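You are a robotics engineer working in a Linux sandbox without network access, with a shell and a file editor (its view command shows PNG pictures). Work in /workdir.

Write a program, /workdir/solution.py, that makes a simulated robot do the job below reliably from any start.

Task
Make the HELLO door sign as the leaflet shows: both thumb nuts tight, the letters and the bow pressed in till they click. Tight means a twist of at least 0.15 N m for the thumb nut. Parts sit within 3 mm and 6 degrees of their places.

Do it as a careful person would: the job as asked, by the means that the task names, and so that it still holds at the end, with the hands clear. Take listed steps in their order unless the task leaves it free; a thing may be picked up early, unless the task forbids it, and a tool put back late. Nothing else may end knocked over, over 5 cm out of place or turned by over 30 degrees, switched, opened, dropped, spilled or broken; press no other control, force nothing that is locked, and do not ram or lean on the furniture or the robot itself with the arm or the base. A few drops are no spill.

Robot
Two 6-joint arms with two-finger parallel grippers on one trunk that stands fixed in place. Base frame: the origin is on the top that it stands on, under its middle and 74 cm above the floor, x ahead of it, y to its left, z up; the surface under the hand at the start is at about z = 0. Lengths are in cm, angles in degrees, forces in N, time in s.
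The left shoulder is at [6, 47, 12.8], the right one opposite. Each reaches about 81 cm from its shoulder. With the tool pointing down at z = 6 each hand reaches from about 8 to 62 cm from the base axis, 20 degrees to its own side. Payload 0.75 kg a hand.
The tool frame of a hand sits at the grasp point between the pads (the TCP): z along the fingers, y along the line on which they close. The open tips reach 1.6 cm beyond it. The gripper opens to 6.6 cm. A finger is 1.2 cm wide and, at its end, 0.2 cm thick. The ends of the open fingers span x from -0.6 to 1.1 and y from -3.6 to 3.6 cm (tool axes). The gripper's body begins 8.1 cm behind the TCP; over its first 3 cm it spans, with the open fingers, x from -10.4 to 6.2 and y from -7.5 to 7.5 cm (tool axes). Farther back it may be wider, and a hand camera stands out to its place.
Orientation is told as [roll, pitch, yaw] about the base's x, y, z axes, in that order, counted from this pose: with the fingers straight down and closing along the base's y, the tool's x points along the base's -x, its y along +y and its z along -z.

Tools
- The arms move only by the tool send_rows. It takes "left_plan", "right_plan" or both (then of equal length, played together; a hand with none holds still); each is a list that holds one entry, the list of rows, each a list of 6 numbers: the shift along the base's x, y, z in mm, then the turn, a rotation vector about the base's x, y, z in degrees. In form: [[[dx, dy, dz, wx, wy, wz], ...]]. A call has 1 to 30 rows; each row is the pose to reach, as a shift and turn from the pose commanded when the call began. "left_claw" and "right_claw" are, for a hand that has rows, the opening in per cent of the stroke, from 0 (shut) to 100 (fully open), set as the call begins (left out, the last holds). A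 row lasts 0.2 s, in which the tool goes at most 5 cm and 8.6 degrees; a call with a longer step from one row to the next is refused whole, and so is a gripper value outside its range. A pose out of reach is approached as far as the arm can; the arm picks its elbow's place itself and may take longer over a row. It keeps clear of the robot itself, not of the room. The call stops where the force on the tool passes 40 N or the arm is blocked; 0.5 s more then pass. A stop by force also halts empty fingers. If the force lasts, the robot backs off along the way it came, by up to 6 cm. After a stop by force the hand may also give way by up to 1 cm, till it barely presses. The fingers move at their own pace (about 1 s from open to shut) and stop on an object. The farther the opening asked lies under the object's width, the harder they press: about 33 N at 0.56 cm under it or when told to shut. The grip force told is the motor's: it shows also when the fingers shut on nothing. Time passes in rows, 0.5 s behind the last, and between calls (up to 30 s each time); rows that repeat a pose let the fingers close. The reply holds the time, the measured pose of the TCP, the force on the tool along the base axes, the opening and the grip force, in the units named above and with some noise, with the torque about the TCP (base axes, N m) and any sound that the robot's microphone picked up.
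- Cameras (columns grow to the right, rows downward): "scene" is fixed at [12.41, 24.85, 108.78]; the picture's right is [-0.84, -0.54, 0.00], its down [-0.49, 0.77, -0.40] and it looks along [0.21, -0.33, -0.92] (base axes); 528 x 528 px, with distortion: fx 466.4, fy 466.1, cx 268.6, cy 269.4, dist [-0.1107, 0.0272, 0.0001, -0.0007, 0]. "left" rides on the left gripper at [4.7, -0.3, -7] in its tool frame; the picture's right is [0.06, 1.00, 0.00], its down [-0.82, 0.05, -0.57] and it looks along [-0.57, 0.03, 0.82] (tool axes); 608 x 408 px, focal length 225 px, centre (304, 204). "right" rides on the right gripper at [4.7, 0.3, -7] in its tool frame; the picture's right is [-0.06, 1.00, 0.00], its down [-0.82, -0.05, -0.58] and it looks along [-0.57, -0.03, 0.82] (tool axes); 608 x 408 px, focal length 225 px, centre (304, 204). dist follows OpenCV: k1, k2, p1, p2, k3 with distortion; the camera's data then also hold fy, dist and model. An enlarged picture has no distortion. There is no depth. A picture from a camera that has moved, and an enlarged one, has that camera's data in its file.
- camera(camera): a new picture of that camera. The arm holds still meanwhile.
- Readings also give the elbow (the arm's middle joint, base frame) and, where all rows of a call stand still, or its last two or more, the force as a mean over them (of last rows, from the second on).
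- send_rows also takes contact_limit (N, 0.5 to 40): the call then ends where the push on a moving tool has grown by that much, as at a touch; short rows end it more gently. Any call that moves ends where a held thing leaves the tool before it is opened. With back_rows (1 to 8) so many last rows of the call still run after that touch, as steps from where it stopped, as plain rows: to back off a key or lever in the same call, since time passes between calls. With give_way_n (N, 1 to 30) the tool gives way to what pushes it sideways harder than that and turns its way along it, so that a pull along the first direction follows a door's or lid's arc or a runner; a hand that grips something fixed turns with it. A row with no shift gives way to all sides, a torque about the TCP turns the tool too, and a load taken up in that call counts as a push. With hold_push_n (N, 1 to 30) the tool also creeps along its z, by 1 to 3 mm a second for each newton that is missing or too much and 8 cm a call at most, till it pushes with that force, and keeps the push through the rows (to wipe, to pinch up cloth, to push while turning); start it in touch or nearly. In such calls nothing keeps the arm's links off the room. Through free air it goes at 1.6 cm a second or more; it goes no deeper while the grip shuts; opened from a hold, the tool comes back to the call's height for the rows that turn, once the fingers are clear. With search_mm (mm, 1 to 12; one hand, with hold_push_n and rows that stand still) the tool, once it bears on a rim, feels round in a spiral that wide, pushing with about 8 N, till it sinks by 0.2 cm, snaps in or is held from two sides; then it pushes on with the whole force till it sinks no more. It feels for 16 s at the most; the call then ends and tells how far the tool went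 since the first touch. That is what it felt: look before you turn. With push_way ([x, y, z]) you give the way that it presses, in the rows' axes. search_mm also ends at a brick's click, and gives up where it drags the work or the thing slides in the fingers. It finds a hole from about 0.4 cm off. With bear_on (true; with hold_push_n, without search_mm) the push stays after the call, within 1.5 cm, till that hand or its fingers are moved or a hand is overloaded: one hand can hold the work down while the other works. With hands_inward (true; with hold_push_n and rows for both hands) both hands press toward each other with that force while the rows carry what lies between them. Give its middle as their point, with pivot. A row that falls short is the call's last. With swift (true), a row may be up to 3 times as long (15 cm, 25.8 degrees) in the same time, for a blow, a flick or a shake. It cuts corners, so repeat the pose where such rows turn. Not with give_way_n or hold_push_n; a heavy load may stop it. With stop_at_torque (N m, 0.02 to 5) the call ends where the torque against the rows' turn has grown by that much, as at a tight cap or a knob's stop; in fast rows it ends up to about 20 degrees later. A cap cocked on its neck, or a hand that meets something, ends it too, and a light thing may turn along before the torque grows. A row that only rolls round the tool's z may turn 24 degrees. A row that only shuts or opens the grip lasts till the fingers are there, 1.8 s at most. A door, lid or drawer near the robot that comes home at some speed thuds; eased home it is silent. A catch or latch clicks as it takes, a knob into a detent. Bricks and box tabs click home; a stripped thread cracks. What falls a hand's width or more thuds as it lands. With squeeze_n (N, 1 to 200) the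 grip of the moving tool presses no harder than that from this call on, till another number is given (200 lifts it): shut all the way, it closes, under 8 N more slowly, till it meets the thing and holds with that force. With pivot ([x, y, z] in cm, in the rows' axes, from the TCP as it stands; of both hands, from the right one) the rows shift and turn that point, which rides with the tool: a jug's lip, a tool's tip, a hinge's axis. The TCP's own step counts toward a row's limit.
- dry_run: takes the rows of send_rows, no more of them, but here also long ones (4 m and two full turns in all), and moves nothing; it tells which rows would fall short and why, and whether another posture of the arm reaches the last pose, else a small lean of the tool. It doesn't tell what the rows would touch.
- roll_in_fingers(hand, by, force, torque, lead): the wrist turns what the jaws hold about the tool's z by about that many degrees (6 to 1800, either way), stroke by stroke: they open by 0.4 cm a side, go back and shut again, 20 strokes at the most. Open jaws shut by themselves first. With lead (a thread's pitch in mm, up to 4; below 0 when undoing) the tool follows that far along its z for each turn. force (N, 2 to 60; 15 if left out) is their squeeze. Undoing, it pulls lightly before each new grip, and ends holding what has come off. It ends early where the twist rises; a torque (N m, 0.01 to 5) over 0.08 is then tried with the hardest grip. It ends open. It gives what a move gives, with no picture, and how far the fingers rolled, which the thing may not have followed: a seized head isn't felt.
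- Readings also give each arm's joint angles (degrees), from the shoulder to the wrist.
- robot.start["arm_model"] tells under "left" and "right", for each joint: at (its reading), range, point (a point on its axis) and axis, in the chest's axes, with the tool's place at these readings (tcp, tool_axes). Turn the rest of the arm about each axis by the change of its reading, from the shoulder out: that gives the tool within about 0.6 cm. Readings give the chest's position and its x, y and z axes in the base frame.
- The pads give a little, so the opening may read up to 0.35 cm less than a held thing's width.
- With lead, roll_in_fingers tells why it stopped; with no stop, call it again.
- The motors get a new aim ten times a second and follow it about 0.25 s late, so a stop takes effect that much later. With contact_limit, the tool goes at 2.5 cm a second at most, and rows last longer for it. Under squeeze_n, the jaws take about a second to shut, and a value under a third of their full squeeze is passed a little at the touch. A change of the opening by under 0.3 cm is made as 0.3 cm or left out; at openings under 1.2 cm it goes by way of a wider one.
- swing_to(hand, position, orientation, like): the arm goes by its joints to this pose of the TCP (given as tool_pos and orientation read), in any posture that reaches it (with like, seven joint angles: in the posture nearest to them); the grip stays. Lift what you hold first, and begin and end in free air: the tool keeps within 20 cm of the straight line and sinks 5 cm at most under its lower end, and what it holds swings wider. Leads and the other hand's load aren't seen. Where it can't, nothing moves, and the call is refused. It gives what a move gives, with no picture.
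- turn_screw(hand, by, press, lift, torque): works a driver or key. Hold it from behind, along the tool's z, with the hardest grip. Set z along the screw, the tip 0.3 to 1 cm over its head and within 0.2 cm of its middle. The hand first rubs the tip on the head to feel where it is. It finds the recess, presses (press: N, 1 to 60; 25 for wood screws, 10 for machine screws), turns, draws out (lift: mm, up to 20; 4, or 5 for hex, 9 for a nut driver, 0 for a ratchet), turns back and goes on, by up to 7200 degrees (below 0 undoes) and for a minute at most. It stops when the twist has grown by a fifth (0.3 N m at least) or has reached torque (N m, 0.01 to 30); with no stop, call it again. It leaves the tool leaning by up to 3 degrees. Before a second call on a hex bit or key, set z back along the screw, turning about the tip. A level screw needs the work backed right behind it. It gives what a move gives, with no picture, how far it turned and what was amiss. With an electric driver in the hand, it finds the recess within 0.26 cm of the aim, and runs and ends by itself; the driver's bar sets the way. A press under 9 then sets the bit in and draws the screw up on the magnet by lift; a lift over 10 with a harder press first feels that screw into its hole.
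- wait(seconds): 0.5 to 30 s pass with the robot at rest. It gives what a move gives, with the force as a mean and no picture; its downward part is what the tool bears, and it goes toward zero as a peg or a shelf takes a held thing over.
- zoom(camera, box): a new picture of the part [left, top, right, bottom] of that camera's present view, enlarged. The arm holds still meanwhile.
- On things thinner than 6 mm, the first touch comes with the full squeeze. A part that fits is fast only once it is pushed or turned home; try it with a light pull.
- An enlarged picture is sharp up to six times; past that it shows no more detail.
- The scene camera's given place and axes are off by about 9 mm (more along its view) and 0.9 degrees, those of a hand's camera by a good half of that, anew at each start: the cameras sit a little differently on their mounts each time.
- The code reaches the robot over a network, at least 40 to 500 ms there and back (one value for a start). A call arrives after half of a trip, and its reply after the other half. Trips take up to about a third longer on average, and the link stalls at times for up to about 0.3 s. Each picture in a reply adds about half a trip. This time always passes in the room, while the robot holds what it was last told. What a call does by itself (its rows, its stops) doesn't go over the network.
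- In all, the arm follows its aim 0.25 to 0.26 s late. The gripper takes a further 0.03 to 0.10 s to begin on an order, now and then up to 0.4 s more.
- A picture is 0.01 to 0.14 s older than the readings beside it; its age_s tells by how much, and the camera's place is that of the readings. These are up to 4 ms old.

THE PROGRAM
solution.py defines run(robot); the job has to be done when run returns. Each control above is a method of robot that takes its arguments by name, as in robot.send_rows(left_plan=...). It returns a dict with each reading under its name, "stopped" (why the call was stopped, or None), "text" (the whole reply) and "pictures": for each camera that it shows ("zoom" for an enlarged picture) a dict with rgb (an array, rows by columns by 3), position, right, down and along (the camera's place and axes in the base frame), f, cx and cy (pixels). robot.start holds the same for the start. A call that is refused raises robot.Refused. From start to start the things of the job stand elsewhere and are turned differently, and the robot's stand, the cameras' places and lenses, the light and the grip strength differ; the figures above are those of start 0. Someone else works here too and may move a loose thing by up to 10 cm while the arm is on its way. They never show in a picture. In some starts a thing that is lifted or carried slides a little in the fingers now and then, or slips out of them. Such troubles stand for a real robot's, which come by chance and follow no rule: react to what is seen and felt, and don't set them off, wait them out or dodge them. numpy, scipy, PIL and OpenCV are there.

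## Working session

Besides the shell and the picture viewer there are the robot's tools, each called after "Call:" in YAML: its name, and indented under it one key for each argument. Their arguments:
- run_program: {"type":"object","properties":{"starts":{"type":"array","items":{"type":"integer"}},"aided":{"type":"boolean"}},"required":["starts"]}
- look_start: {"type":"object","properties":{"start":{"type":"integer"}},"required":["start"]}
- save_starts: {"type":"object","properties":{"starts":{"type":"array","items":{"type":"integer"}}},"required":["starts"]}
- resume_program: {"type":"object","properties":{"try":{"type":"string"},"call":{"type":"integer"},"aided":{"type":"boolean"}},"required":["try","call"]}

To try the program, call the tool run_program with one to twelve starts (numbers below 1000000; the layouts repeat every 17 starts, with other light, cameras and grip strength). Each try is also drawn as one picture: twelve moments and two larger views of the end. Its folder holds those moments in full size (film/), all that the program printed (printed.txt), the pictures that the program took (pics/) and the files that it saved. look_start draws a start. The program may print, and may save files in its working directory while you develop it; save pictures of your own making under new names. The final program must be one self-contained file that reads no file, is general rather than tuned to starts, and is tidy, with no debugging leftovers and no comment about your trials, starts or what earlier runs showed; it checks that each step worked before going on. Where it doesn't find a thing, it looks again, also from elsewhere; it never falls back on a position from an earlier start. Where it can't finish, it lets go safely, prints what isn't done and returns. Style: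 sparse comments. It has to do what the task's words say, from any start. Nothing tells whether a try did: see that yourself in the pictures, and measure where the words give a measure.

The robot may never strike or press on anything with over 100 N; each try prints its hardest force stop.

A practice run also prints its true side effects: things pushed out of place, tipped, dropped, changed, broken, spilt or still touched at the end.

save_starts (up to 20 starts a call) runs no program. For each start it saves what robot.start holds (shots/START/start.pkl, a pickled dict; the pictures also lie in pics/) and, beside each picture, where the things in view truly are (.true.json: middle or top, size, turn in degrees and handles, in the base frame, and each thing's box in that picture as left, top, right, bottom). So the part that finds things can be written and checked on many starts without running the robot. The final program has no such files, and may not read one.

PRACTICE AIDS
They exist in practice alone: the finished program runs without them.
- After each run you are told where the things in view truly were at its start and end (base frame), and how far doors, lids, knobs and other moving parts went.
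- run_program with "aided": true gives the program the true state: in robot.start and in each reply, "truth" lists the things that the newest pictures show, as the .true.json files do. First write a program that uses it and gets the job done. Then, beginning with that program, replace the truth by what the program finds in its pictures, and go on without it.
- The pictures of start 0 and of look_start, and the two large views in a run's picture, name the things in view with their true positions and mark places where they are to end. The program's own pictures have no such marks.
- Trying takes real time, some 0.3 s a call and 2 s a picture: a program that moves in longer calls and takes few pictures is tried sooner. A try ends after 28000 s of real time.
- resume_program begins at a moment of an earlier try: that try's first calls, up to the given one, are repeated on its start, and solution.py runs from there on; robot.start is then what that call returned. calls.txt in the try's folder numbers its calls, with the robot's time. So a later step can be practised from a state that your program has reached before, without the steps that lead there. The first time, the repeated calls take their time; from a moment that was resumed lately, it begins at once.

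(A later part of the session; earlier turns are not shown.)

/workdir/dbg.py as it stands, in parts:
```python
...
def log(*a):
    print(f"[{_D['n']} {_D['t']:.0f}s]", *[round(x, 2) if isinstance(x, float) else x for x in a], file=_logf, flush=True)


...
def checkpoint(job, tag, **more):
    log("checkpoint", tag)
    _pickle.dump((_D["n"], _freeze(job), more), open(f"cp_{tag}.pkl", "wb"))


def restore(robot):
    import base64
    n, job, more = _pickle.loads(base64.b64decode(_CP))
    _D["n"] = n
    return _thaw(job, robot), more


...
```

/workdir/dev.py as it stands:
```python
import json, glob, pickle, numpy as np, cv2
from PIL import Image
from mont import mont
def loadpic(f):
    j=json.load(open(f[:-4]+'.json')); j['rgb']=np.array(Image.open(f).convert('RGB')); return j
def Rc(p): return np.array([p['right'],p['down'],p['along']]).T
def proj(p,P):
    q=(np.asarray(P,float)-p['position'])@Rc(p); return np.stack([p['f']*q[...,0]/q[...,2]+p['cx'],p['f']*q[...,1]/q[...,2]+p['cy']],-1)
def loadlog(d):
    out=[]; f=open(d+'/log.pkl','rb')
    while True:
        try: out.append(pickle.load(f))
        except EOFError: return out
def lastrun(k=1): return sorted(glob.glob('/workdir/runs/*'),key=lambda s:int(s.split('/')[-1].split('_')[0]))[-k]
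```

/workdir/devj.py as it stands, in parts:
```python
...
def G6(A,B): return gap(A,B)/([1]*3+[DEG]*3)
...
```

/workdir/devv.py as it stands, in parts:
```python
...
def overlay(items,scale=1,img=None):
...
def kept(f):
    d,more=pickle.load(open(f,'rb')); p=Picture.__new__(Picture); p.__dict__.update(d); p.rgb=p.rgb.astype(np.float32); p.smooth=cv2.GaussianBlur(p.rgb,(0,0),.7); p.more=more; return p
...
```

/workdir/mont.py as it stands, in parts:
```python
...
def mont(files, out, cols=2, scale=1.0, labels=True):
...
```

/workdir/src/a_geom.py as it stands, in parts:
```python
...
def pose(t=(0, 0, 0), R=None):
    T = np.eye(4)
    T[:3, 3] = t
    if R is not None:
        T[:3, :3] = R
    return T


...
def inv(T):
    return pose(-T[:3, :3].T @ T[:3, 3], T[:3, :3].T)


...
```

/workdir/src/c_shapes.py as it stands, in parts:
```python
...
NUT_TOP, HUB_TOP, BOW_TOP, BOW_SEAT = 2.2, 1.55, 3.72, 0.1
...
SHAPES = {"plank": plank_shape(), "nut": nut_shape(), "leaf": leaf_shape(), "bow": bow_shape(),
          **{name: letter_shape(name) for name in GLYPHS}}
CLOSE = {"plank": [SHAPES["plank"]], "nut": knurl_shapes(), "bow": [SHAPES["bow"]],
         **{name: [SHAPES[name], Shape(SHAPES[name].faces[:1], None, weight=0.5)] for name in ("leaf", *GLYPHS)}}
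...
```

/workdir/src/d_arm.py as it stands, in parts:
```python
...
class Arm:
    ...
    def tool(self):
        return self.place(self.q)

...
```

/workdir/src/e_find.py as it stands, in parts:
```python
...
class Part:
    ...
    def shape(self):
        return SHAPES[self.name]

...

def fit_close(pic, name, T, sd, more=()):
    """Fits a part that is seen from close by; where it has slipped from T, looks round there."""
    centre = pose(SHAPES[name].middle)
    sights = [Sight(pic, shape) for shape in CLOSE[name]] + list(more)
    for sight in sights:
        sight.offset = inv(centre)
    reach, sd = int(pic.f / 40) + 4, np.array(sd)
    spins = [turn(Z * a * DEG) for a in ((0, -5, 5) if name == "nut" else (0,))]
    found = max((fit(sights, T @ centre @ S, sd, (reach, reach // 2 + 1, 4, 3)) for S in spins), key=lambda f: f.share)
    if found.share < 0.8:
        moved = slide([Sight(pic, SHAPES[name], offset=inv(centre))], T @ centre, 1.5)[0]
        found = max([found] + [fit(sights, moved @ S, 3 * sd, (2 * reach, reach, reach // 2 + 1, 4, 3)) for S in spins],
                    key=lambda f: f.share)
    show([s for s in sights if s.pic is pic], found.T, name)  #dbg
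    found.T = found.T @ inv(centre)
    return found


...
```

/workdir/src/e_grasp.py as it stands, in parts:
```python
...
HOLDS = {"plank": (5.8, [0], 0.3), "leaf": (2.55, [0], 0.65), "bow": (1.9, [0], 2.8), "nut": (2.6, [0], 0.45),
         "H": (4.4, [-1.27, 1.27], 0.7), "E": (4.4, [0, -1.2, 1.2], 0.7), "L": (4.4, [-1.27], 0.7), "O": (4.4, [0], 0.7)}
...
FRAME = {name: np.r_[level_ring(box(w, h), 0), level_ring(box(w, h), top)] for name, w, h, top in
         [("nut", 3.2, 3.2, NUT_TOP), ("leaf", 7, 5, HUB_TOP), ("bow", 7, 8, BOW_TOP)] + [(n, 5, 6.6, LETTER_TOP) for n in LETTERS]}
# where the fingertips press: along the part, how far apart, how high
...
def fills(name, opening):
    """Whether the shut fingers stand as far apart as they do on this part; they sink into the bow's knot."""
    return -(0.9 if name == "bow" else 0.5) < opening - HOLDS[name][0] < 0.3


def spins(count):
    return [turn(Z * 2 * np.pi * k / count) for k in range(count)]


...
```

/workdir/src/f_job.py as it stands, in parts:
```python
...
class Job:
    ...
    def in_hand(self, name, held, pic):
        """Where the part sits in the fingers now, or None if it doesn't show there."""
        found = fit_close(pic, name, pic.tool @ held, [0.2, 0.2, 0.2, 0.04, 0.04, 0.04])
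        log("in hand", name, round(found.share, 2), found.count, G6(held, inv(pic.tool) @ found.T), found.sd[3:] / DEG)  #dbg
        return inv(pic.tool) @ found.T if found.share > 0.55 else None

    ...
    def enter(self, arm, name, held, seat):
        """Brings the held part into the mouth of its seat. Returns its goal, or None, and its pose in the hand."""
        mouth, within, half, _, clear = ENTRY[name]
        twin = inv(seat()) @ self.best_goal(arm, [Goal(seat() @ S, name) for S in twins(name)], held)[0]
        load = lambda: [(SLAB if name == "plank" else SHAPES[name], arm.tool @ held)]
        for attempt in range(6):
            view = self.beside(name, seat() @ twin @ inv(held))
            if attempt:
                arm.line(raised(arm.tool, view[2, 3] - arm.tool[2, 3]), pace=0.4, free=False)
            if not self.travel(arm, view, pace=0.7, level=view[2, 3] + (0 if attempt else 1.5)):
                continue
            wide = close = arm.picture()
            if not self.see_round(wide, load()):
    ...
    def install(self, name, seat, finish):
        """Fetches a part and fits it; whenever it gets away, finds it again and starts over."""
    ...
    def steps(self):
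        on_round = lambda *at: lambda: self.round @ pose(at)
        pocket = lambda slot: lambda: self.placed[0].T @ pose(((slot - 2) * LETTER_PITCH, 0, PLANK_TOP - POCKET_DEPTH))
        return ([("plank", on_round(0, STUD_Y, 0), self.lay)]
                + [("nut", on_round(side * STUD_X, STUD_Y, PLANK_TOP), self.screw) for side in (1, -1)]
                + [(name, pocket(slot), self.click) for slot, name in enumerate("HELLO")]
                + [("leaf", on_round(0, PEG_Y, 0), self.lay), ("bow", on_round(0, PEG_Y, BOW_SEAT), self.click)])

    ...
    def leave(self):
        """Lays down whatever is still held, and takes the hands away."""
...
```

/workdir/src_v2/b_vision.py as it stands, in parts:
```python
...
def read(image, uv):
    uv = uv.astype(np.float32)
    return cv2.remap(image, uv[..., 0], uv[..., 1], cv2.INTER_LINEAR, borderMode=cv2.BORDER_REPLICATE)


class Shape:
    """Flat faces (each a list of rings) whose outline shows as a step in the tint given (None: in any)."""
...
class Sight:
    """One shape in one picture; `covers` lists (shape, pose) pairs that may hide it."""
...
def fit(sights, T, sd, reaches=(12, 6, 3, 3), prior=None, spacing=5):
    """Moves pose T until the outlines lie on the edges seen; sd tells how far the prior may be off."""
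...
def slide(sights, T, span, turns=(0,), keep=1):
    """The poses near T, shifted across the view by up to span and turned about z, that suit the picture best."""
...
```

```bash
cd /workdir && ls runs/023_start0 | grep -E "^o01(18|29|30|32|40|49|51)" ; cat mont.py; cat devv.py; cat devj.py; python3 mont.py v/a.png 2 1.3 runs/023_start0/o0118* runs/023_start0/o0130*bow* runs/023_start0/o0132* runs/023_start0/o0149*bow*
```

```text
o0118_036bow.jpg
o0129_038round.jpg
o0130_040bow.jpg
o0132_041bow.jpg
o0140_043bow.jpg
o0149_047bow.jpg
o0151_048bow.jpg
import sys
from PIL import Image, ImageDraw
def mont(files, out, cols=2, scale=1.0, labels=True):
    ims=[Image.open(f).convert('RGB') if isinstance(f,str) else Image.fromarray(f) for f in files]
    ims=[i.resize((int(i.width*scale),int(i.height*scale)),Image.LANCZOS) for i in ims]
    w=max(i.width for i in ims);h=max(i.height for i in ims)
    rows=(len(ims)+cols-1)//cols
    M=Image.new('RGB',(w*cols,h*rows))
    for k,i in enumerate(ims):
        M.paste(i,((k%cols)*w,(k//cols)*h))
        if labels and isinstance(files[k],str): ImageDraw.Draw(M).text(((k%cols)*w+3,(k//cols)*h+3),'/'.join(files[k].split('/')[-3:]),fill=(0,255,255))
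    M.save(out)
if __name__=='__main__':
    mont(sys.argv[4:],sys.argv[1],int(sys.argv[2]),float(sys.argv[3]))
import sys,os
from dev import *
for _f in sorted(glob.glob('/workdir/src/[a-e]*.py')): exec(compile(open(_f).read(),_f,'exec'))
from scipy.optimize import least_squares
np.set_printoptions(precision=3,suppress=True,linewidth=200)
def P_(f): return Picture(loadpic(f))
def darkmask(pic,th=45):
    m=(pic.smooth.max(2)<th).astype(np.uint8)
    m=cv2.morphologyEx(m,cv2.MORPH_OPEN,np.ones((7,7),np.uint8))
    pic.hidden=cv2.dilate(m,np.ones((13,13),np.uint8)); return pic
def overlay(items,scale=1,img=None):
    pic=items[0][0].pic
    im=cv2.resize(pic.rgb.astype(np.uint8),None,fx=scale,fy=scale,interpolation=cv2.INTER_CUBIC)
    im[cv2.resize(items[0][0].mask,None,fx=scale,fy=scale,interpolation=cv2.INTER_NEAREST)>0,2]=110
    for s,T in items:
        if not s.measure(T,3,5): continue
        miss,w,J=s.residuals(T,1.2); uv=pic.project(apply(T,s.P))
        for p,m,ww in zip(uv,miss,w):
            c=(0,255,0) if ww>0 and abs(m)<1 else (255,255,0) if ww>0 and abs(m)<2 else (255,0,0)
            cv2.circle(im,tuple((((p+.5)*scale-.5)*8).astype(int)),8,c,-1,cv2.LINE_AA,3)
    return im
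def bundle(g,views,rounds=(6,4,3,3),gsd=0.3,verbose=True):
    """views: dict(make=g->[Sight], T, sd?, prior?); joint refinement of geometry g and poses"""
    g=np.array(g,float); g0=g.copy(); gsd=np.ones(len(g))*gsd
    for reach in rounds:
        H=np.diag(1/gsd**2); b=H@(g0-g)
        for v in views:
            S=v['make'](g); pert=[v['make'](g+np.eye(len(g))[k]*1e-3) for k in range(len(g))]
            sd=np.array(v.get('sd',[2,2,2,.3,.3,.3])); prior=v.get('prior',v['T'])
            f=fit(S,v['T'],sd,(reach,reach),prior); v['T']=f.T; v['fit']=f; v['S']=S
            A=np.diag(1/sd**2); B=np.zeros((6,len(g))); C=np.zeros((len(g),len(g))); ra=A@gap(f.T,prior); rc=np.zeros(len(g))
            for si,s in enumerate(S):
                if not s.measure(f.T,reach,4): continue
                sc=max(1.2,reach*.4); miss,w,J=s.residuals(f.T,sc); w=w*s.shape.weight/sc**2
                def segs(q):
                    sh=q.shape; a,b=(sh.a,sh.b) if sh.lines is None else (np.r_[sh.a,sh.lines[:,0]],np.r_[sh.b,sh.lines[:,1]])
                    return apply(q.offset,a),apply(q.offset,b)
                a,bb=segs(s); d=bb-a
                tt=np.clip(((s.P[:,None]-a)*d).sum(2)/((d*d).sum(1)+1e-12),0,1); e=np.linalg.norm(a+tt[...,None]*d-s.P[:,None],axis=2).argmin(1); tt=tt[np.arange(len(e)),e][:,None]
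                G=np.zeros((len(e),len(g)))
                for k in range(len(g)):
                    a2,b2=segs(pert[k][si]); G[:,k]=(((a2-a)[e]*(1-tt)+(b2-bb)[e]*tt)*J[:,:3]).sum(1)/1e-3
                A+=J.T@(J*w[:,None]);B+=J.T@(G*w[:,None]);C+=G.T@(G*w[:,None]);ra+=J.T@(w*miss);rc+=G.T@(w*miss)
            Ai=np.linalg.inv(A); H+=C-B.T@Ai@B; b+=rc-B.T@Ai@ra
        g=g+np.linalg.solve(H,b)
    if verbose: print('g',g,'\nsd',np.sqrt(np.diag(np.linalg.inv(H))),'\nshare',np.array([v['fit'].share for v in views]).round(2))
    return g
R0=np.diag([-1.,1,-1])
def toolof(r,h): return pose(r[h+'_tool_pos'],Rotation.from_euler('xyz',r[h+'_orientation'],degrees=True).as_matrix()@R0)
def logged_pics(d):
    """[(Picture, camera name, last reading, file)] of a logged run"""
    L=loadlog(d); out=[]; files={}
    for f in glob.glob(d+'/pics/*.json'):
        if 'true' in f: continue
        j=json.load(open(f)); files[(tuple(np.round(j['position'],2)),round(j['f'],1),round(j['cx']),round(j['cy']))]=files.get((tuple(np.round(j['position'],2)),round(j['f'],1),round(j['cx']),round(j['cy'])),[])+[f[:-5]+'.png']
    last=L[0][2]
    for n,kw,r in L:
        if 'right_tool_pos' in r: last=r
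        for c,p in r['pictures'].items():
            k=(tuple(np.round(p['position'],2)),round(p['f'],1),round(p['cx']),round(p['cy']))
            if k not in files or not files[k]: continue
            files[k].sort(); f=files[k].pop(0)
            out.append((P_(f),kw.get('camera',c),last,f))
    return out
def grid(p,k=1.3,stepp=50):
    im=cv2.resize(p.rgb.astype(np.uint8),None,fx=k,fy=k,interpolation=cv2.INTER_CUBIC); W,H=p.size
    for x in range(0,W,stepp):
        cv2.putText(im,str(x),(int(x*k),10),0,.35,(255,0,0))
        for y in range(0,H,stepp): cv2.drawMarker(im,(int(x*k),int(y*k)),(0,120,255),cv2.MARKER_CROSS,7)
    for y in range(0,H,stepp): cv2.putText(im,str(y),(0,int(y*k)),0,.35,(255,0,0))
    return im
def kept(f):
    d,more=pickle.load(open(f,'rb')); p=Picture.__new__(Picture); p.__dict__.update(d); p.rgb=p.rgb.astype(np.float32); p.smooth=cv2.GaussianBlur(p.rgb,(0,0),.7); p.more=more; return p
def traces(d):
    out=[]; f=open(d+'/trace.pkl','rb')
    while True:
        try: out.append(pickle.load(f))
        except EOFError: return out
from devv import *
def log(*a): pass
def show(*a): pass
def keep(*a,**k): pass
def trace(*a): pass
def checkpoint(*a,**k): pass
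def G6(A,B): return gap(A,B)/([1]*3+[DEG]*3)
for _f in sorted(glob.glob('/workdir/src/[f-z]*.py')): exec(compile(open(_f).read(),_f,'exec'))
_s=open('/workdir/dbg.py').read(); exec(_s[_s.index('def _thaw'):_s.index('def checkpoint')])
def cp(f):
    n,job,more=pickle.load(open(f,'rb')); return _thaw(job,None),more
```

View /workdir/v/a.png

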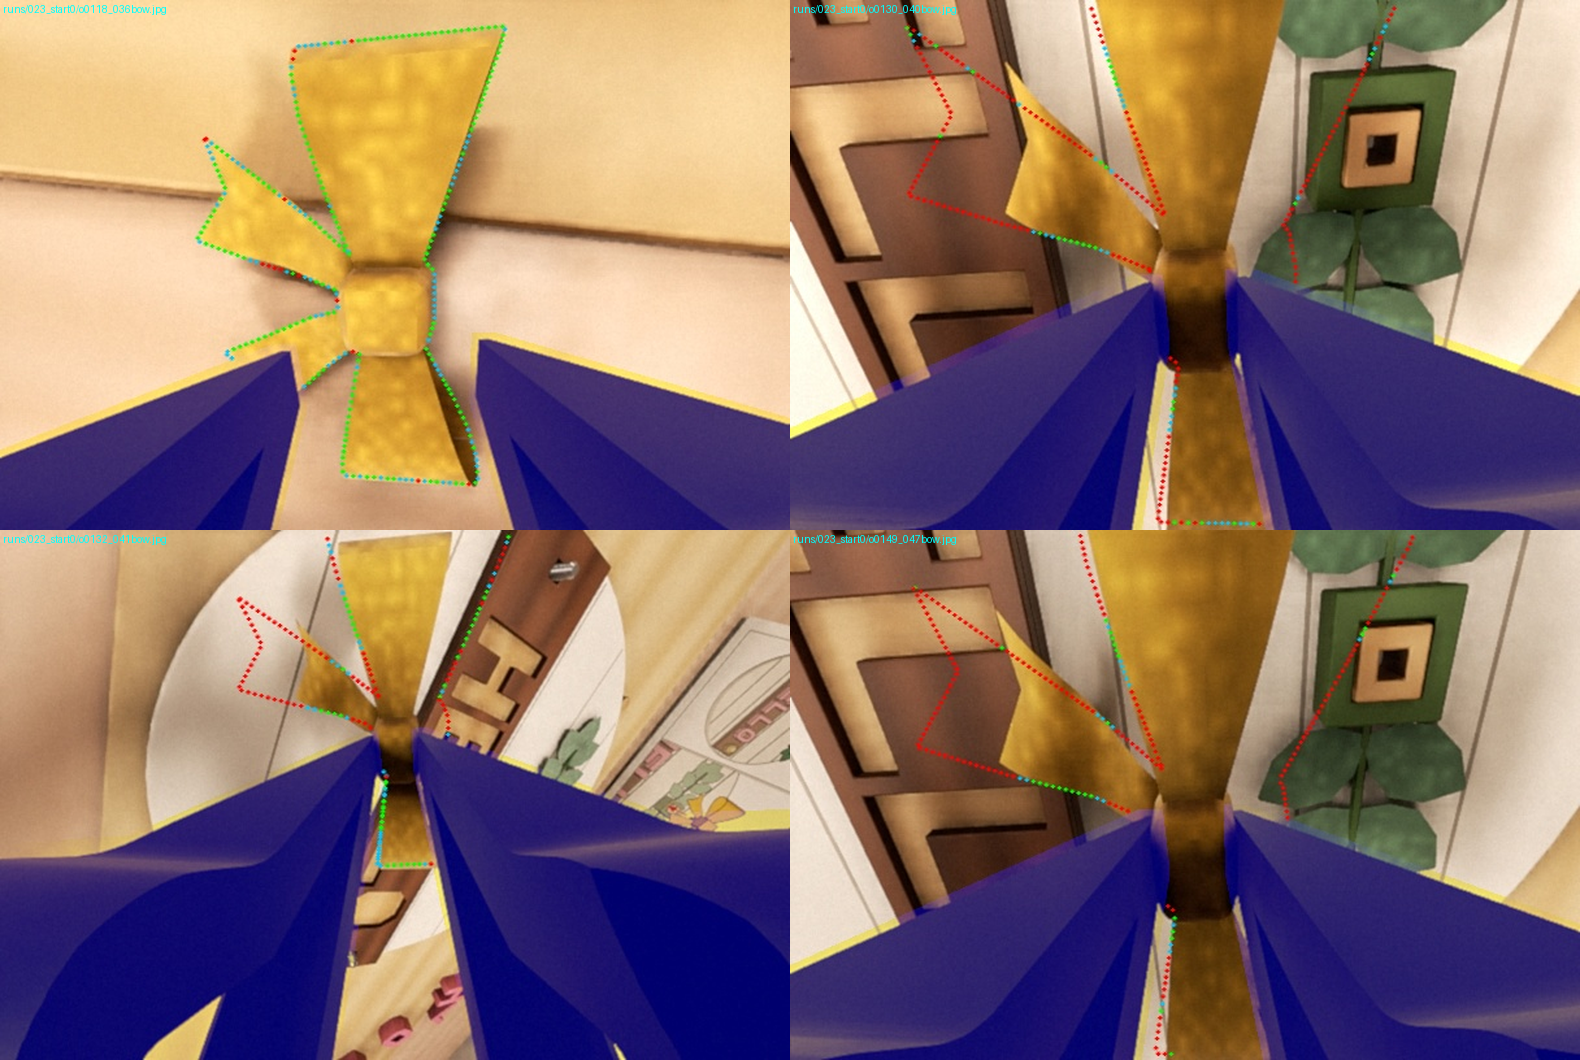

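```bash
cd /workdir && cat src/b_vision.py; ls runs/023_start*/k*enter* | head -40
```

```text
# ---------------------------------------------------------------- pictures and outline fitting

class Picture:
    def __init__(self, data):
        self.rgb = np.asarray(data["rgb"], np.float32)
        self.size = np.array(self.rgb.shape[1::-1])
        self.f = float(data["f"])
        self.centre = np.array([data["cx"], data["cy"]], float) - 0.5
        self.lens = np.array([[self.f, 0, self.centre[0]], [0, self.f, self.centre[1]], [0, 0, 1]])
        self.dist = np.array(data.get("dist", np.zeros(5)), float)
        if self.dist.any():
            self.rgb = cv2.undistort(self.rgb, self.lens, self.dist)
        axes = np.array([data["right"], data["down"], data["along"]], float).T
        self.given = pose(data["position"], Rotation.from_matrix(axes).as_matrix())
        self.pose = self.given
        self.smooth = cv2.GaussianBlur(self.rgb, (0, 0), 0.7)
        self.hidden = np.zeros(self.rgb.shape[:2], np.uint8)

    def pixel(self, Q):
        return self.f * Q[..., :2] / np.maximum(Q[..., 2:], 0.3) + self.centre

    def project(self, P):
        return self.pixel(apply(inv(self.pose), P))

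    def ray(self, uv):
        return unit(self.pose[:3, :3] @ np.r_[(np.asarray(uv) - self.centre) / self.f, 1])

    def on_level(self, uv, z):
        d, p = self.ray(uv), self.pose[:3, 3]
        return p + d * (z - p[2]) / d[2]

    def box_round(self, P):
        """The zoom box that holds these points, in the camera's raw picture."""
        Q = apply(inv(self.pose), P)
        uv = cv2.projectPoints(Q, np.zeros(3), np.zeros(3), self.lens, self.dist)[0][:, 0]
        half = self.size / 2 * np.clip((np.ptp(uv, axis=0) / self.size).max(), 1 / 6, 1)
        middle = np.clip((uv.min(0) + uv.max(0)) / 2, half, self.size - half)
        return [int(v) for v in np.r_[middle - half, middle + half]]

    def plan(self, at, half, cell):
        """What a camera in the same place would see of this square when looking straight down."""
        view = copy.copy(self)
        view.size = (2 * np.ones(2) * half / cell).astype(int)
        view.pose, view.f = pose(self.pose[:3, 3], np.diag([1.0, -1, -1])), (self.pose[2, 3] - at[2]) / cell
        view.centre = np.zeros(2)
        view.centre = view.size / 2 - view.project(at)
        ij = np.dstack(np.meshgrid(*map(np.arange, view.size)))
        uv = self.project(apply(view.pose, np.dstack([(ij - view.centre) / view.f, np.ones(ij.shape[:2])])))
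        blur = 0.4 * cell * self.f / norm(self.pose[:3, 3] - at)
        view.rgb = view.smooth = read(cv2.GaussianBlur(self.rgb, (0, 0), max(blur, 0.7)), uv)
        view.hidden = (~self.sees(uv, self.hidden, 1)).astype(np.uint8)
        return view

    def sees(self, uv, mask, margin=4):
        ok = np.all((uv > margin) & (uv < self.size - 1 - margin), axis=-1)
        ij = np.clip(uv, 0, self.size - 1).round().astype(int)
        return ok & (mask[ij[..., 1], ij[..., 0]] == 0)


def read(image, uv):
    uv = uv.astype(np.float32)
    return cv2.remap(image, uv[..., 0], uv[..., 1], cv2.INTER_LINEAR, borderMode=cv2.BORDER_REPLICATE)


class Shape:
    """Flat faces (each a list of rings) whose outline shows as a step in the tint given (None: in any)."""

    def __init__(self, faces, tint, sheets=(), lines=None, weight=1.0):
        self.tint, self.weight = tint and np.array(tint, np.float32), weight
        self.faces = [[np.asarray(r, float) for r in f] for f in list(faces) + list(sheets)]
        self.two_sided = np.arange(len(self.faces)) >= len(faces)
        self.lines = None if lines is None else np.asarray(lines, float)
        rings = [r for f in self.faces for r in f]
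        self.a = np.concatenate(rings)
        self.b = np.concatenate([np.roll(r, -1, 0) for r in rings])
        self.owner = np.concatenate([[i] * sum(map(len, f)) for i, f in enumerate(self.faces)])
        self.normal = np.array([np.cross(f[0], np.roll(f[0], -1, 0)).sum(0) for f in self.faces])
        self.anchor = np.array([f[0].mean(0) for f in self.faces])
        middles = np.round((self.a + self.b) * 500)
        self.edge_id = np.unique(middles, axis=0, return_inverse=True)[1].ravel()
        self.middle = (self.a.min(0) + self.a.max(0)) / 2

    def facing(self, T):
        eye = inv(T)[:3, 3]
        return self.two_sided | (((eye - self.anchor) * self.normal).sum(1) > 0)

    def draw(self, mask, pic, T):
        T = inv(pic.pose) @ T
        for face, front in zip(self.faces, self.facing(T)):
            if front:
                rings = [np.clip(pic.pixel(apply(T, r)), -8000, 8000) for r in face]
                cv2.fillPoly(mask, [(r * 8).astype(np.int32) for r in rings], 1, shift=3)
        return mask

    @staticmethod
    def spread(pic, T, a, b, spacing):
        """Points along the segments: in the shape's frame, in the picture, and the normals there."""
        n = np.ceil(np.linalg.norm(b - a, axis=1) / 1.5).astype(int)
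        i = np.repeat(np.arange(len(a)), n)
        d = (b - a)[i] / n[i, None]
        a = a[i] + d * (np.arange(len(i)) - np.repeat(np.cumsum(n) - n, n))[:, None]
        qa, qb = apply(T, a), apply(T, a + d)
        ua, ub = pic.pixel(qa), pic.pixel(qb)
        length = np.linalg.norm(ub - ua, axis=1)
        near = np.all((np.maximum(ua, ub) > 0) & (np.minimum(ua, ub) < pic.size), axis=1)
        use = near & (np.minimum(qa[:, 2], qb[:, 2]) > 1)
        n = np.where(use, np.floor(length / spacing + np.arange(len(a)) * 0.618 % 1), 0).astype(int)
        i = np.repeat(np.arange(len(a)), n)
        s = (np.arange(len(i)) - np.repeat(np.cumsum(n) - n, n) + 0.5) / n[i]
        P = a[i] + d[i] * s[:, None]
        along = (ub - ua)[i] / length[i, None]
        return P, pic.pixel(apply(T, P)), along[:, ::-1] * (1, -1)

    def outline(self, pic, T, mask, spacing):
        front = self.facing(T)[self.owner]
        first = np.flatnonzero(front)[np.unique(self.edge_id[front], return_index=True)[1]]
        P, uv, n = self.spread(pic, T, self.a[first], self.b[first], spacing)
        keep = pic.sees(uv, mask)
        P, uv, n = P[keep], uv[keep], n[keep]
        if not len(P):
            return P, uv, n
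        a = pic.pixel(apply(T, self.a[front])).astype(np.float32)
        b = pic.pixel(apply(T, self.b[front])).astype(np.float32)
        starts = np.flatnonzero(np.diff(self.owner[front], prepend=-1))
        probe = np.r_[uv + 0.05 * n, uv - 0.05 * n].astype(np.float32)
        px, py = probe[:, :1], probe[:, 1:]
        rise = b[:, 1] - a[:, 1]
        slope = (b[:, 0] - a[:, 0]) / np.where(rise == 0, 1, rise)
        crossed = ((a[:, 1] > py) != (b[:, 1] > py)) & (px < a[:, 0] + (py - a[:, 1]) * slope)
        plus, minus = np.logical_xor.reduceat(crossed, starts, axis=1).any(1).reshape(2, -1)
        keep = plus != minus
        return P[keep], uv[keep], (n * np.where(plus, -1, 1)[:, None])[keep]


def profiles(pic, uv, n, reach):
    t = np.arange(-reach - 4, reach + 5.0)
    line = uv[:, None] + t[None, :, None] * n[:, None]
    side = (n[:, ::-1] * (1, -1))[:, None] * 1.5
    colour = (read(pic.smooth, line) + read(pic.smooth, line + side) + read(pic.smooth, line - side)) / 3
    return t, line, colour


def peaks(response, sharp, t, least):
    """The three best peaks of each row: where they lie, and how much each counts."""
    inner = response[:, 1:-1]
    top = np.where((inner > response[:, :-2]) & (inner >= response[:, 2:]), inner, 0)
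    k = np.argsort(-top, axis=1)[:, :3]
    rows = np.arange(len(top))[:, None]
    strength = top[rows, k]
    k = k + 1
    lo, mid, hi = (sharp[rows, k + d] for d in (-1, 0, 1))
    fine = np.clip((hi - lo) / (2 * np.maximum(2 * mid - lo - hi, 0.3 * np.abs(hi - lo) + 1e-6)), -1, 1)
    return t[k] + fine, np.where(strength > least, strength / (strength + 3 * least), 0)


def find_steps(pic, mask, uv, n, reach, tint):
    t, line, colour = profiles(pic, uv, n, reach)
    level = np.log(colour + 10)
    drop = (level[:, :-4] + level[:, 1:-3] - level[:, 3:-1] - level[:, 4:]) / 2
    response = np.linalg.norm(drop, axis=2) / 3 if tint is None else drop @ tint
    sharp = np.linalg.norm(colour[:, 1:-3] - colour[:, 3:-1], axis=2)
    seen = pic.sees(line, mask, 0)
    return peaks(response * (seen[:, :-4] & seen[:, 4:]), sharp, t[2:-2], 0.04)


def find_lines(pic, mask, uv, n, reach):
    t, line, colour = profiles(pic, uv, n, reach + 2)
    level = np.log(colour.mean(2) + 10)
    core = (level[:, 3:-5] + 2 * level[:, 4:-4] + level[:, 5:-3]) / 4
    response = np.minimum(level[:, :-8], level[:, 8:]) - core
    seen = pic.sees(line, mask, 0)
    return peaks(response * (seen[:, :-8] & seen[:, 8:]), -core, t[4:-4], 0.015)


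class Sight:
    """One shape in one picture; `covers` lists (shape, pose) pairs that may hide it."""

    def __init__(self, pic, shape, covers=(), offset=None):
        self.pic, self.shape = pic, shape
        self.offset = np.eye(4) if offset is None else offset
        self.mask = pic.hidden
        if covers:
            mask = np.zeros_like(pic.hidden)
            for other, T in covers:
                other.draw(mask, pic, T)
            self.mask = pic.hidden | cv2.dilate(mask, np.ones((7, 7), np.uint8))

    def measure(self, T, reach, spacing):
        pic, shape = self.pic, self.shape
        T = inv(pic.pose) @ T @ self.offset
        parts = []
        P, uv, n = shape.outline(pic, T, self.mask, spacing)
        if len(P):
            parts.append((P, uv, n) + find_steps(pic, self.mask, uv, n, reach, shape.tint))
        if shape.lines is not None:
            P, uv, n = shape.spread(pic, T, shape.lines[:, 0], shape.lines[:, 1], spacing)
            keep = pic.sees(uv, self.mask)
            P, uv, n = P[keep], uv[keep], n[keep]
            if len(P):
                parts.append((P, uv, n) + find_lines(pic, self.mask, uv, n, reach))
        if not parts:
            return 0
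        P, uv, self.n, self.found, self.strength = (np.concatenate(x) for x in zip(*parts))
        self.P = apply(self.offset, P)
        self.found = self.found + (uv * self.n).sum(1)[:, None]
        return len(P)

    def residuals(self, T, scale):
        """Misses in pixels, their weights, and their change with a step of the pose."""
        T = inv(self.pic.pose) @ T
        Q = apply(T, self.P)
        miss = self.found - (self.pic.pixel(Q) * self.n).sum(1)[:, None]
        weight = self.strength / (1 + (miss / scale) ** 2) ** 2
        rows, best = np.arange(len(Q)), weight.argmax(1)
        g = np.c_[self.n, -(self.n * Q[:, :2]).sum(1) / Q[:, 2]] * (self.pic.f / Q[:, 2:])
        g = g @ T[:3, :3]
        return miss[rows, best], weight[rows, best], np.c_[g, np.cross(self.P, g)]


class Fit:
    """A pose, the share of the outline found there, and the uncertainty (cm, rad; own axes)."""

    def __init__(self, T, share=0.0, count=0, info=None):
        self.T, self.share, self.count = T, share, count
        self.sd = np.full(6, 9.0) if info is None else np.sqrt(np.diag(np.linalg.inv(info)))


def fit(sights, T, sd, reaches=(12, 6, 3, 3), prior=None, spacing=5):
    """Moves pose T until the outlines lie on the edges seen; sd tells how far the prior may be off."""
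    prior = T if prior is None else prior
    firm = np.diag(1 / np.asarray(sd, float) ** 2)
    for reach in reaches:
        seen = [s for s in sights if s.measure(T, reach, spacing * (1.6 if reach > 4 else 1))]
        if not seen:
            return Fit(T)
        for scale in np.maximum(reach * np.array([0.8, 0.6, 0.45, 0.35]), 1.2):
            info, pull = firm.copy(), firm @ gap(T, prior)
            misses = []
            for s in seen:
                miss, weight, J = s.residuals(T, scale)
                misses.append(np.where(weight > 0, np.abs(miss), 99))
                weight = weight * s.shape.weight / scale ** 2
                info += J.T @ (J * weight[:, None])
                pull += J.T @ (weight * miss)
            T = T @ step(np.linalg.solve(info, pull))
    misses = np.concatenate(misses)
    return Fit(T, float(np.mean(1 / (1 + (misses / 1.8) ** 4))), len(misses), info)


def slide(sights, T, span, turns=(0,), keep=1):
    """The poses near T, shifted across the view by up to span and turned about z, that suit the picture best."""
    pic = sights[0].pic
    centre = sights[0].shape.middle
    depth = apply(inv(pic.pose) @ T, centre)[2]
    reach = span * pic.f / depth
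    shrink = max(1.0, reach / 22)
    small = cv2.resize(pic.rgb, None, fx=1 / shrink, fy=1 / shrink, interpolation=cv2.INTER_AREA)
    small = np.log(cv2.GaussianBlur(small, (0, 0), 1.0) + 10)
    cover = cv2.resize(sights[0].mask.astype(np.float32), small.shape[1::-1], interpolation=cv2.INTER_AREA)
    clear = cv2.dilate(cover, np.ones((5, 5), np.uint8)) < 0.1
    slopes = []
    for s in sights:
        level = small @ s.shape.tint
        g = np.dstack([cv2.Sobel(level, cv2.CV_32F, 1, 0), cv2.Sobel(level, cv2.CV_32F, 0, 1)]) * clear[..., None]
        slopes.append(np.pad(g / (np.linalg.norm(g, axis=2, keepdims=True) + 0.25), ((1, 1), (1, 1), (0, 0))))
    axis = np.arange(-round(reach / shrink), round(reach / shrink) + 1)
    shifts = np.stack(np.meshgrid(axis, axis), -1).reshape(-1, 2)
    found = []
    for angle in turns:
        U = T @ pose(centre) @ turn(Z * angle) @ pose(-centre)
        score, count = np.zeros(len(shifts)), 1
        for s, g in zip(sights, slopes):
            _, uv, n = s.shape.outline(pic, inv(pic.pose) @ U @ s.offset, np.zeros_like(s.mask), max(6, 2 * shrink))
            if len(uv):
                seen = read(g, (uv[None] + 0.5) / shrink + 0.5 + shifts[:, None])
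                score += (np.maximum(-(seen * n).sum(2), 0) ** 2).sum(1)
                count += len(uv)
        best = score.argmax()
        move = pic.pose[:3, :3] @ np.r_[shifts[best] * shrink * depth / pic.f, 0]
        found.append((score[best] / count, pose(move) @ U))
    return [U for _, U in sorted(found, key=lambda f: -f[0])[:keep]]
runs/023_start0/k0055_015_enter.pkl
runs/023_start0/k0098_027_enter.pkl
runs/023_start0/k0130_039_enter.pkl
runs/023_start0/k0149_046_enter.pkl
runs/023_start0/k0169_053_enter.pkl
runs/023_start0/k0188_060_enter.pkl
runs/023_start0/k0209_067_enter.pkl
runs/023_start0/k0229_074_enter.pkl
runs/023_start1/k0056_015_enter.pkl
runs/023_start1/k0102_027_enter.pkl
runs/023_start1/k0157_043_enter.pkl
runs/023_start1/k0177_050_enter.pkl
runs/023_start1/k0198_057_enter.pkl
runs/023_start1/k0220_064_enter.pkl
runs/023_start1/k0241_071_enter.pkl
runs/023_start1/k0261_078_enter.pkl
runs/023_start3/k0058_015_enter.pkl
runs/023_start3/k0105_027_enter.pkl
runs/023_start3/k0132_039_enter.pkl
runs/023_start3/k0152_046_enter.pkl
runs/023_start3/k0172_053_enter.pkl
runs/023_start3/k0192_060_enter.pkl
runs/023_start3/k0213_067_enter.pkl
runs/023_start3/k0233_074_enter.pkl
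runs/023_start5/k0054_015_enter.pkl
runs/023_start5/k0094_027_enter.pkl
runs/023_start5/k0122_039_enter.pkl
runs/023_start5/k0142_046_enter.pkl
runs/023_start5/k0162_053_enter.pkl
runs/023_start5/k0181_060_enter.pkl
runs/023_start5/k0201_067_enter.pkl
runs/023_start5/k0220_074_enter.pkl
```

```bash
cd /workdir && cat > g_squash.py <<'EOF'
from devj import *
from mont import mont
def scaled(shape,k):
    n=int((~shape.two_sided).sum()); F=[[r*k for r in f] for f in shape.faces]
    return Shape(F[:n],tuple(shape.tint),F[n:])
ims=[]
for f in ['runs/023_start0/k0130_039','runs/023_start0/k0149_046','runs/023_start1/k0157_043','runs/023_start3/k0132_039','runs/023_start5/k0122_039','runs/023_start5/k0142_046']:
    p=kept(f+'_enter.pkl'); T=p.tool@p.more['held']
    out=[]
    for k in np.arange(.55,.86,.03):
        s=Sight(p,scaled(SHAPES['bow'],np.array([1,k,1])))
        r=fit([s],T,[.3,.3,.3,.06,.06,.06],(24,12,6,4,3)); out.append((r.share,k,r.T,s))
    b=max(out,key=lambda o:o[0])
    print(f[5:],p.opening,round(p.opening/1.9,2),'best',round(b[1],2),round(b[0],2),G6(T,b[2]).round(2),[round(o[0],2) for o in out])
    ims.append(overlay([(b[3],b[2])]))
mont(ims,'v/a.png',3,0.9)
EOF
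python3 g_squash.py
```

```text
023_start0/k0130_039 1.15 0.61 best 0.64 0.88 [ 0.04  0.07 -0.37  0.98 -1.65  0.54] [0.72, 0.79, 0.85, 0.88, 0.83, 0.68, 0.58, 0.52, 0.45, 0.34, 0.36]
023_start0/k0149_046 1.15 0.61 best 0.61 0.9 [-0.11 -0.09  0.1  -1.51  2.42  0.06] [0.65, 0.86, 0.9, 0.89, 0.84, 0.79, 0.69, 0.56, 0.51, 0.43, 0.4]
023_start1/k0157_043 1.17 0.62 best 0.64 0.86 [ 0.07 -0.06 -0.13 -1.06  0.03  0.38] [0.74, 0.81, 0.84, 0.86, 0.85, 0.83, 0.64, 0.59, 0.45, 0.38, 0.42]
023_start3/k0132_039 1.23 0.65 best 0.67 0.91 [-0.08 -0.    0.02 -0.1   0.08  0.03] [0.58, 0.63, 0.82, 0.89, 0.91, 0.86, 0.79, 0.71, 0.51, 0.49, 0.45]
023_start5/k0122_039 1.2 0.63 best 0.67 0.91 [-0.06 -0.05 -0.06 -0.68  0.18  0.67] [0.62, 0.66, 0.88, 0.9, 0.91, 0.87, 0.8, 0.71, 0.57, 0.48, 0.45]
023_start5/k0142_046 1.19 0.63 best 0.64 0.91 [-0.18 -0.07  0.06 -1.03  1.11  0.04] [0.61, 0.65, 0.89, 0.91, 0.9, 0.88, 0.79, 0.72, 0.55, 0.48, 0.34]
```

View /workdir/v/a.png

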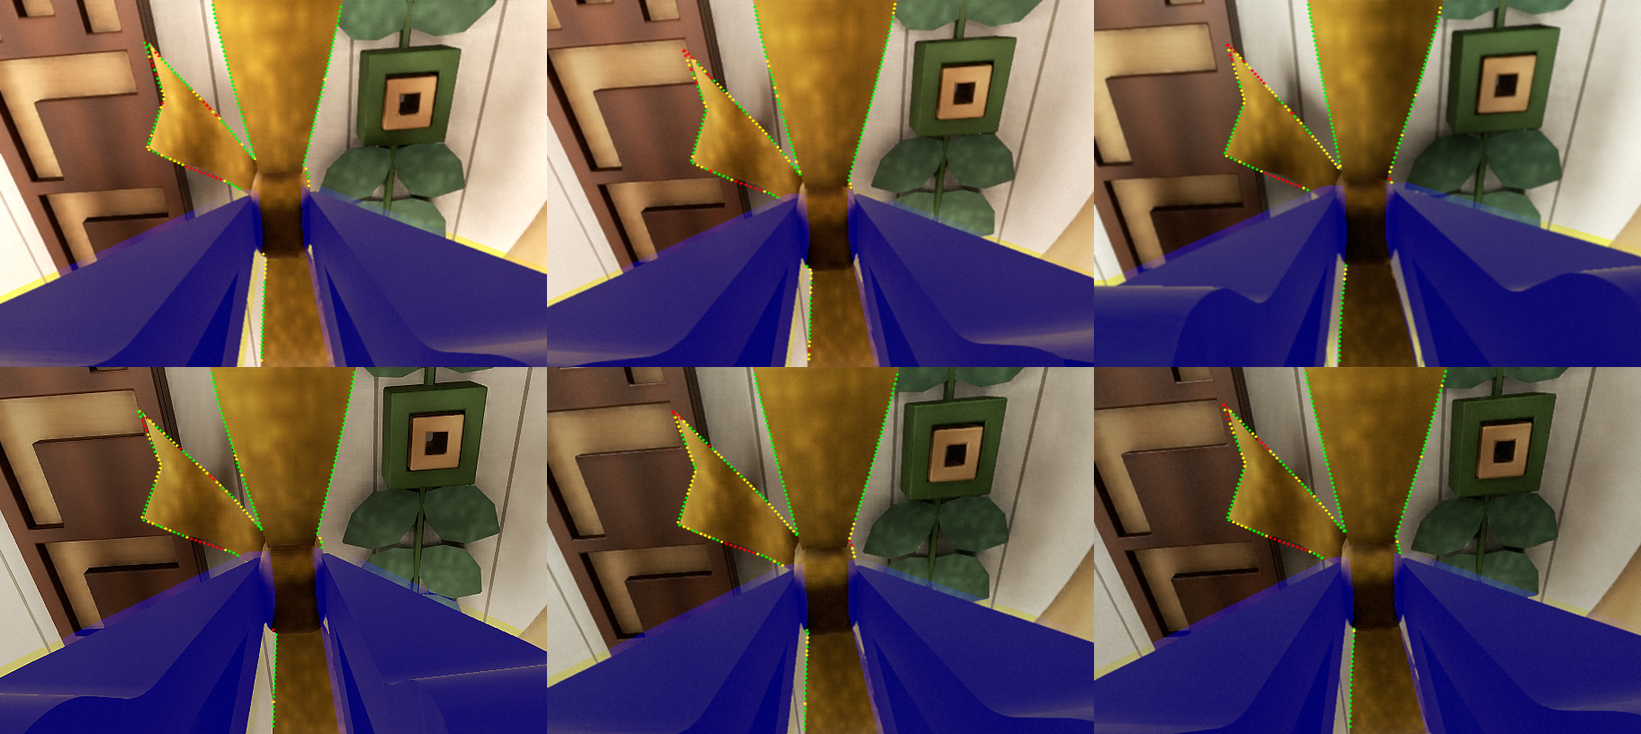

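```bash
cd /workdir && python3 - <<'EOF'
import re
def sub(f,a,b,n=1):
    s=open(f).read(); assert s.count(a)>=1,(f,a); 
    if n==1: assert s.count(a)==1,(f,a,s.count(a))
    open(f,'w').write(s.replace(a,b))
sub('src/e_find.py','''def fit_close(pic, name, T, sd, more=()):
    """Fits a part that is seen from close by; where it has slipped from T, looks round there."""
    centre = pose(SHAPES[name].middle)
    sights = [Sight(pic, shape) for shape in CLOSE[name]] + list(more)
    for sight in sights:
        sight.offset = inv(centre)
''','''def fit_close(pic, name, T, sd, more=(), form=np.eye(4)):
    """Fits a part that is seen from close by; where it has slipped from T, looks round there."""
    centre = pose(SHAPES[name].middle * Z)
    sights = [Sight(pic, shape) for shape in CLOSE[name]] + list(more)
    for sight in sights:
        sight.offset = inv(centre) @ form
''')
sub('src/e_find.py','''slide([Sight(pic, SHAPES[name], offset=inv(centre))], T @ centre, 1.5)[0]''','''slide([Sight(pic, SHAPES[name], offset=inv(centre) @ form)], T @ centre, 1.5)[0]''')
sub('src/e_grasp.py','''def spins(count):''','''def squash(name, opening):
    """The bow is soft, and narrows as a whole between the fingers."""
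    return np.diag([1, min((opening + 0.05) / HOLDS[name][0], 1) if name == "bow" else 1, 1, 1])


def spins(count):''')
sub('src/e_grasp.py','''; they sink into the bow's knot."""''','''."""''')
sub('src/e_grasp.py','("bow", 7, 8, BOW_TOP)','("bow", 9.4, 6, BOW_TOP)')
sub('src/f_job.py','''found = fit_close(pic, name, pic.tool @ held, [0.2, 0.2, 0.2, 0.04, 0.04, 0.04])''','''sd = [0.2, 0.05, 0.2, 0.01, 0.03, 0.02] if name == "bow" else [0.2, 0.2, 0.2, 0.04, 0.04, 0.04]
        found = fit_close(pic, name, pic.tool @ held, sd, form=squash(name, pic.opening))''')
sub('src/f_job.py','''SHAPES[name], arm.tool @ held)]''','''SHAPES[name], arm.tool @ held @ squash(name, arm.opening))]''')
EOF
cat > x12.py <<'EOF'
def run(robot):
    j,more=restore(robot)
    S=j.steps()
    try:
        for k in (9,3):
            checkpoint(j,f"step{k}"); j.install(*S[k])
    except Exception as e:
        import traceback; log(traceback.format_exc())
    j.leave()
EOF
python3 build.py x11.py; grep -n "checkpoint step9" runs/023_start*/log.txt
```

```text
runs/023_start0/log.txt:58:[112 227s] checkpoint step9
runs/023_start1/log.txt:59:[119 222s] checkpoint step9
runs/023_start3/log.txt:58:[116 227s] checkpoint step9
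runs/023_start5/log.txt:58:[107 229s] checkpoint step9
```

Call:
run_program:
  starts: [0,1,3,5]

```text
start 0: the program ran to its end; ended at 373 s after 185 calls; force stops 0; side effects: none; picture: runs/024_start0/film.png
truly, at the start (base frame, cm): sign plank middle [50.5, 20.5, 1.5], turned -90.0 degrees; leaf spray middle [37.3, 24.5, 1.7], turned -52.0 degrees; thumb nut middle [40.2, -47.6, 2.0], turned 76.0 degrees; thumb nut middle [20.9, -35.0, 2.0], turned 80.0 degrees; h-shaped letter middle [55.4, -34.4, 1.8], turned 94.0 degrees; e-shaped letter middle [46.3, -49.0, 1.8], turned -136.0 degrees; l-shaped letter middle [59.0, -41.6, 0.9], turned -36.0 degrees; l-shaped letter middle [28.0, -45.6, 1.8], turned 47.0 degrees; o-shaped letter middle [50.2, -42.2, 1.8], turned 53.0 degrees; yellow bow middle [18.3, 12.4, 1.7], turned -173.0 degrees; door round middle [38.4, -9.0, 2.5], turned -90.0 degrees; sign board middle [38.0, -9.0, 1.4], turned -90.0 degrees
truly, at the end (base frame, cm): sign plank middle [35.5, -9.0, 2.7], turned -90.0 degrees; leaf spray middle [46.0, -9.1, 2.9], turned -90.0 degrees; thumb nut middle [40.2, -47.6, 2.0], turned 76.0 degrees; thumb nut middle [20.9, -35.0, 2.0], turned 80.0 degrees; h-shaped letter middle [35.5, -0.6, 3.7], turned 90.0 degrees; e-shaped letter middle [46.3, -49.0, 1.8], turned -136.0 degrees; l-shaped letter middle [59.0, -41.6, 0.9], turned -36.0 degrees; l-shaped letter middle [28.0, -45.6, 1.8], turned 47.0 degrees; o-shaped letter middle [50.2, -42.2, 1.8], turned 53.0 degrees; yellow bow middle [44.8, -9.1, 4.2], turned -88.0 degrees

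start 1: the program ran to its end; ended at 389 s after 209 calls; force stops 0; side effects: none; picture: runs/024_start1/film.png
truly, at the start (base frame, cm): sign plank middle [50.5, 20.5, 1.5], turned -90.0 degrees; leaf spray middle [39.5, 21.0, 1.7], turned -86.0 degrees; thumb nut middle [28.2, -49.5, 2.0], turned 70.0 degrees; thumb nut middle [53.3, -35.9, 2.0], turned 112.0 degrees; h-shaped letter middle [51.4, -30.5, 1.8], turned 100.0 degrees; e-shaped letter middle [52.8, -46.5, 1.8], turned 135.0 degrees; l-shaped letter middle [43.9, -34.1, 1.8], turned -113.0 degrees; l-shaped letter middle [25.6, -33.1, 1.8], turned 68.0 degrees; o-shaped letter middle [49.1, -55.6, 1.6], turned 78.0 degrees; yellow bow middle [31.8, 16.2, 2.2], turned 89.0 degrees; door round middle [38.4, -9.0, 2.5], turned -90.0 degrees
truly, at the end (base frame, cm): sign plank middle [35.4, -9.1, 2.7], turned -90.0 degrees; leaf spray middle [46.0, -9.0, 2.9], turned 90.0 degrees; thumb nut middle [28.2, -49.5, 2.0], turned 70.0 degrees; thumb nut middle [53.3, -35.9, 2.0], turned 112.0 degrees; h-shaped letter middle [35.4, -0.7, 3.7], turned 90.0 degrees; e-shaped letter middle [52.8, -46.5, 1.8], turned 135.0 degrees; l-shaped letter middle [43.9, -34.1, 1.8], turned -113.0 degrees; l-shaped letter middle [25.6, -33.1, 1.8], turned 68.0 degrees; o-shaped letter middle [49.1, -55.6, 1.6], turned 78.0 degrees; yellow bow middle [44.8, -9.0, 4.2], turned -91.0 degrees

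start 3: the program ran to its end; ended at 381 s after 199 calls; force stops 0; side effects: none; picture: runs/024_start3/film.png
truly, at the start (base frame, cm): sign plank middle [50.5, 20.5, 1.5], turned -90.0 degrees; leaf spray middle [37.9, 25.5, 1.7], turned 80.0 degrees; thumb nut middle [26.0, -44.8, 2.0], turned -132.0 degrees; thumb nut middle [46.6, -54.3, 2.0], turned -168.0 degrees; h-shaped letter middle [56.2, -35.4, 1.6], turned -76.0 degrees; e-shaped letter middle [34.6, -34.1, 1.8], turned -116.0 degrees; l-shaped letter middle [36.2, -54.0, 1.8], turned -28.0 degrees; l-shaped letter middle [45.4, -44.1, 1.8], turned 90.0 degrees; o-shaped letter middle [25.8, -28.8, 1.8], turned 104.0 degrees; yellow bow middle [23.1, 13.0, 2.2], turned -28.0 degrees; door round middle [38.4, -9.0, 2.5], turned -90.0 degrees; sign board middle [38.0, -9.0, 1.4], turned -90.0 degrees
truly, at the end (base frame, cm): sign plank middle [35.5, -9.1, 2.7], turned -90.0 degrees; leaf spray middle [46.1, -9.0, 2.9], turned -91.0 degrees; thumb nut middle [26.0, -44.8, 2.0], turned -132.0 degrees; thumb nut middle [46.6, -54.3, 2.0], turned -168.0 degrees; h-shaped letter middle [35.6, -0.7, 3.7], turned 90.0 degrees; e-shaped letter middle [34.6, -34.1, 1.8], turned -116.0 degrees; l-shaped letter middle [36.2, -54.0, 1.8], turned -28.0 degrees; l-shaped letter middle [45.4, -44.1, 1.8], turned 90.0 degrees; o-shaped letter middle [25.8, -28.8, 1.8], turned 104.0 degrees; yellow bow middle [44.8, -9.0, 4.2], turned -91.0 degrees

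start 5: the program ran to its end; ended at 339 s after 174 calls; force stops 0; side effects: none; picture: runs/024_start5/film.png
truly, at the start (base frame, cm): sign plank middle [50.5, 20.5, 1.5], turned -90.0 degrees; leaf spray middle [39.4, 25.6, 1.7], turned -86.0 degrees; thumb nut middle [56.8, -39.4, 1.1], turned -167.0 degrees; thumb nut middle [48.4, -46.0, 2.0], turned -66.0 degrees; h-shaped letter middle [51.0, -35.8, 1.8], turned 49.0 degrees; e-shaped letter middle [37.0, -42.6, 1.8], turned -153.0 degrees; l-shaped letter middle [25.7, -48.6, 1.8], turned -58.0 degrees; l-shaped letter middle [20.3, -30.2, 1.8], turned 94.0 degrees; o-shaped letter middle [22.2, -38.6, 1.8], turned -20.0 degrees; yellow bow middle [24.7, 14.9, 2.6], turned 73.0 degrees
truly, at the end (base frame, cm): sign plank middle [35.5, -9.0, 2.7], turned -90.0 degrees; leaf spray middle [45.9, -9.1, 2.9], turned -90.0 degrees; thumb nut middle [56.8, -39.4, 1.1], turned -167.0 degrees; thumb nut middle [48.4, -46.0, 2.0], turned -66.0 degrees; h-shaped letter middle [35.6, -0.6, 3.7], turned 89.0 degrees; e-shaped letter middle [37.0, -42.6, 1.8], turned -153.0 degrees; l-shaped letter middle [25.7, -48.6, 1.8], turned -58.0 degrees; l-shaped letter middle [20.3, -30.2, 1.8], turned 94.0 degrees; o-shaped letter middle [22.2, -38.6, 1.8], turned -20.0 degrees; yellow bow middle [44.8, -9.0, 4.2], turned -90.0 degrees
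```

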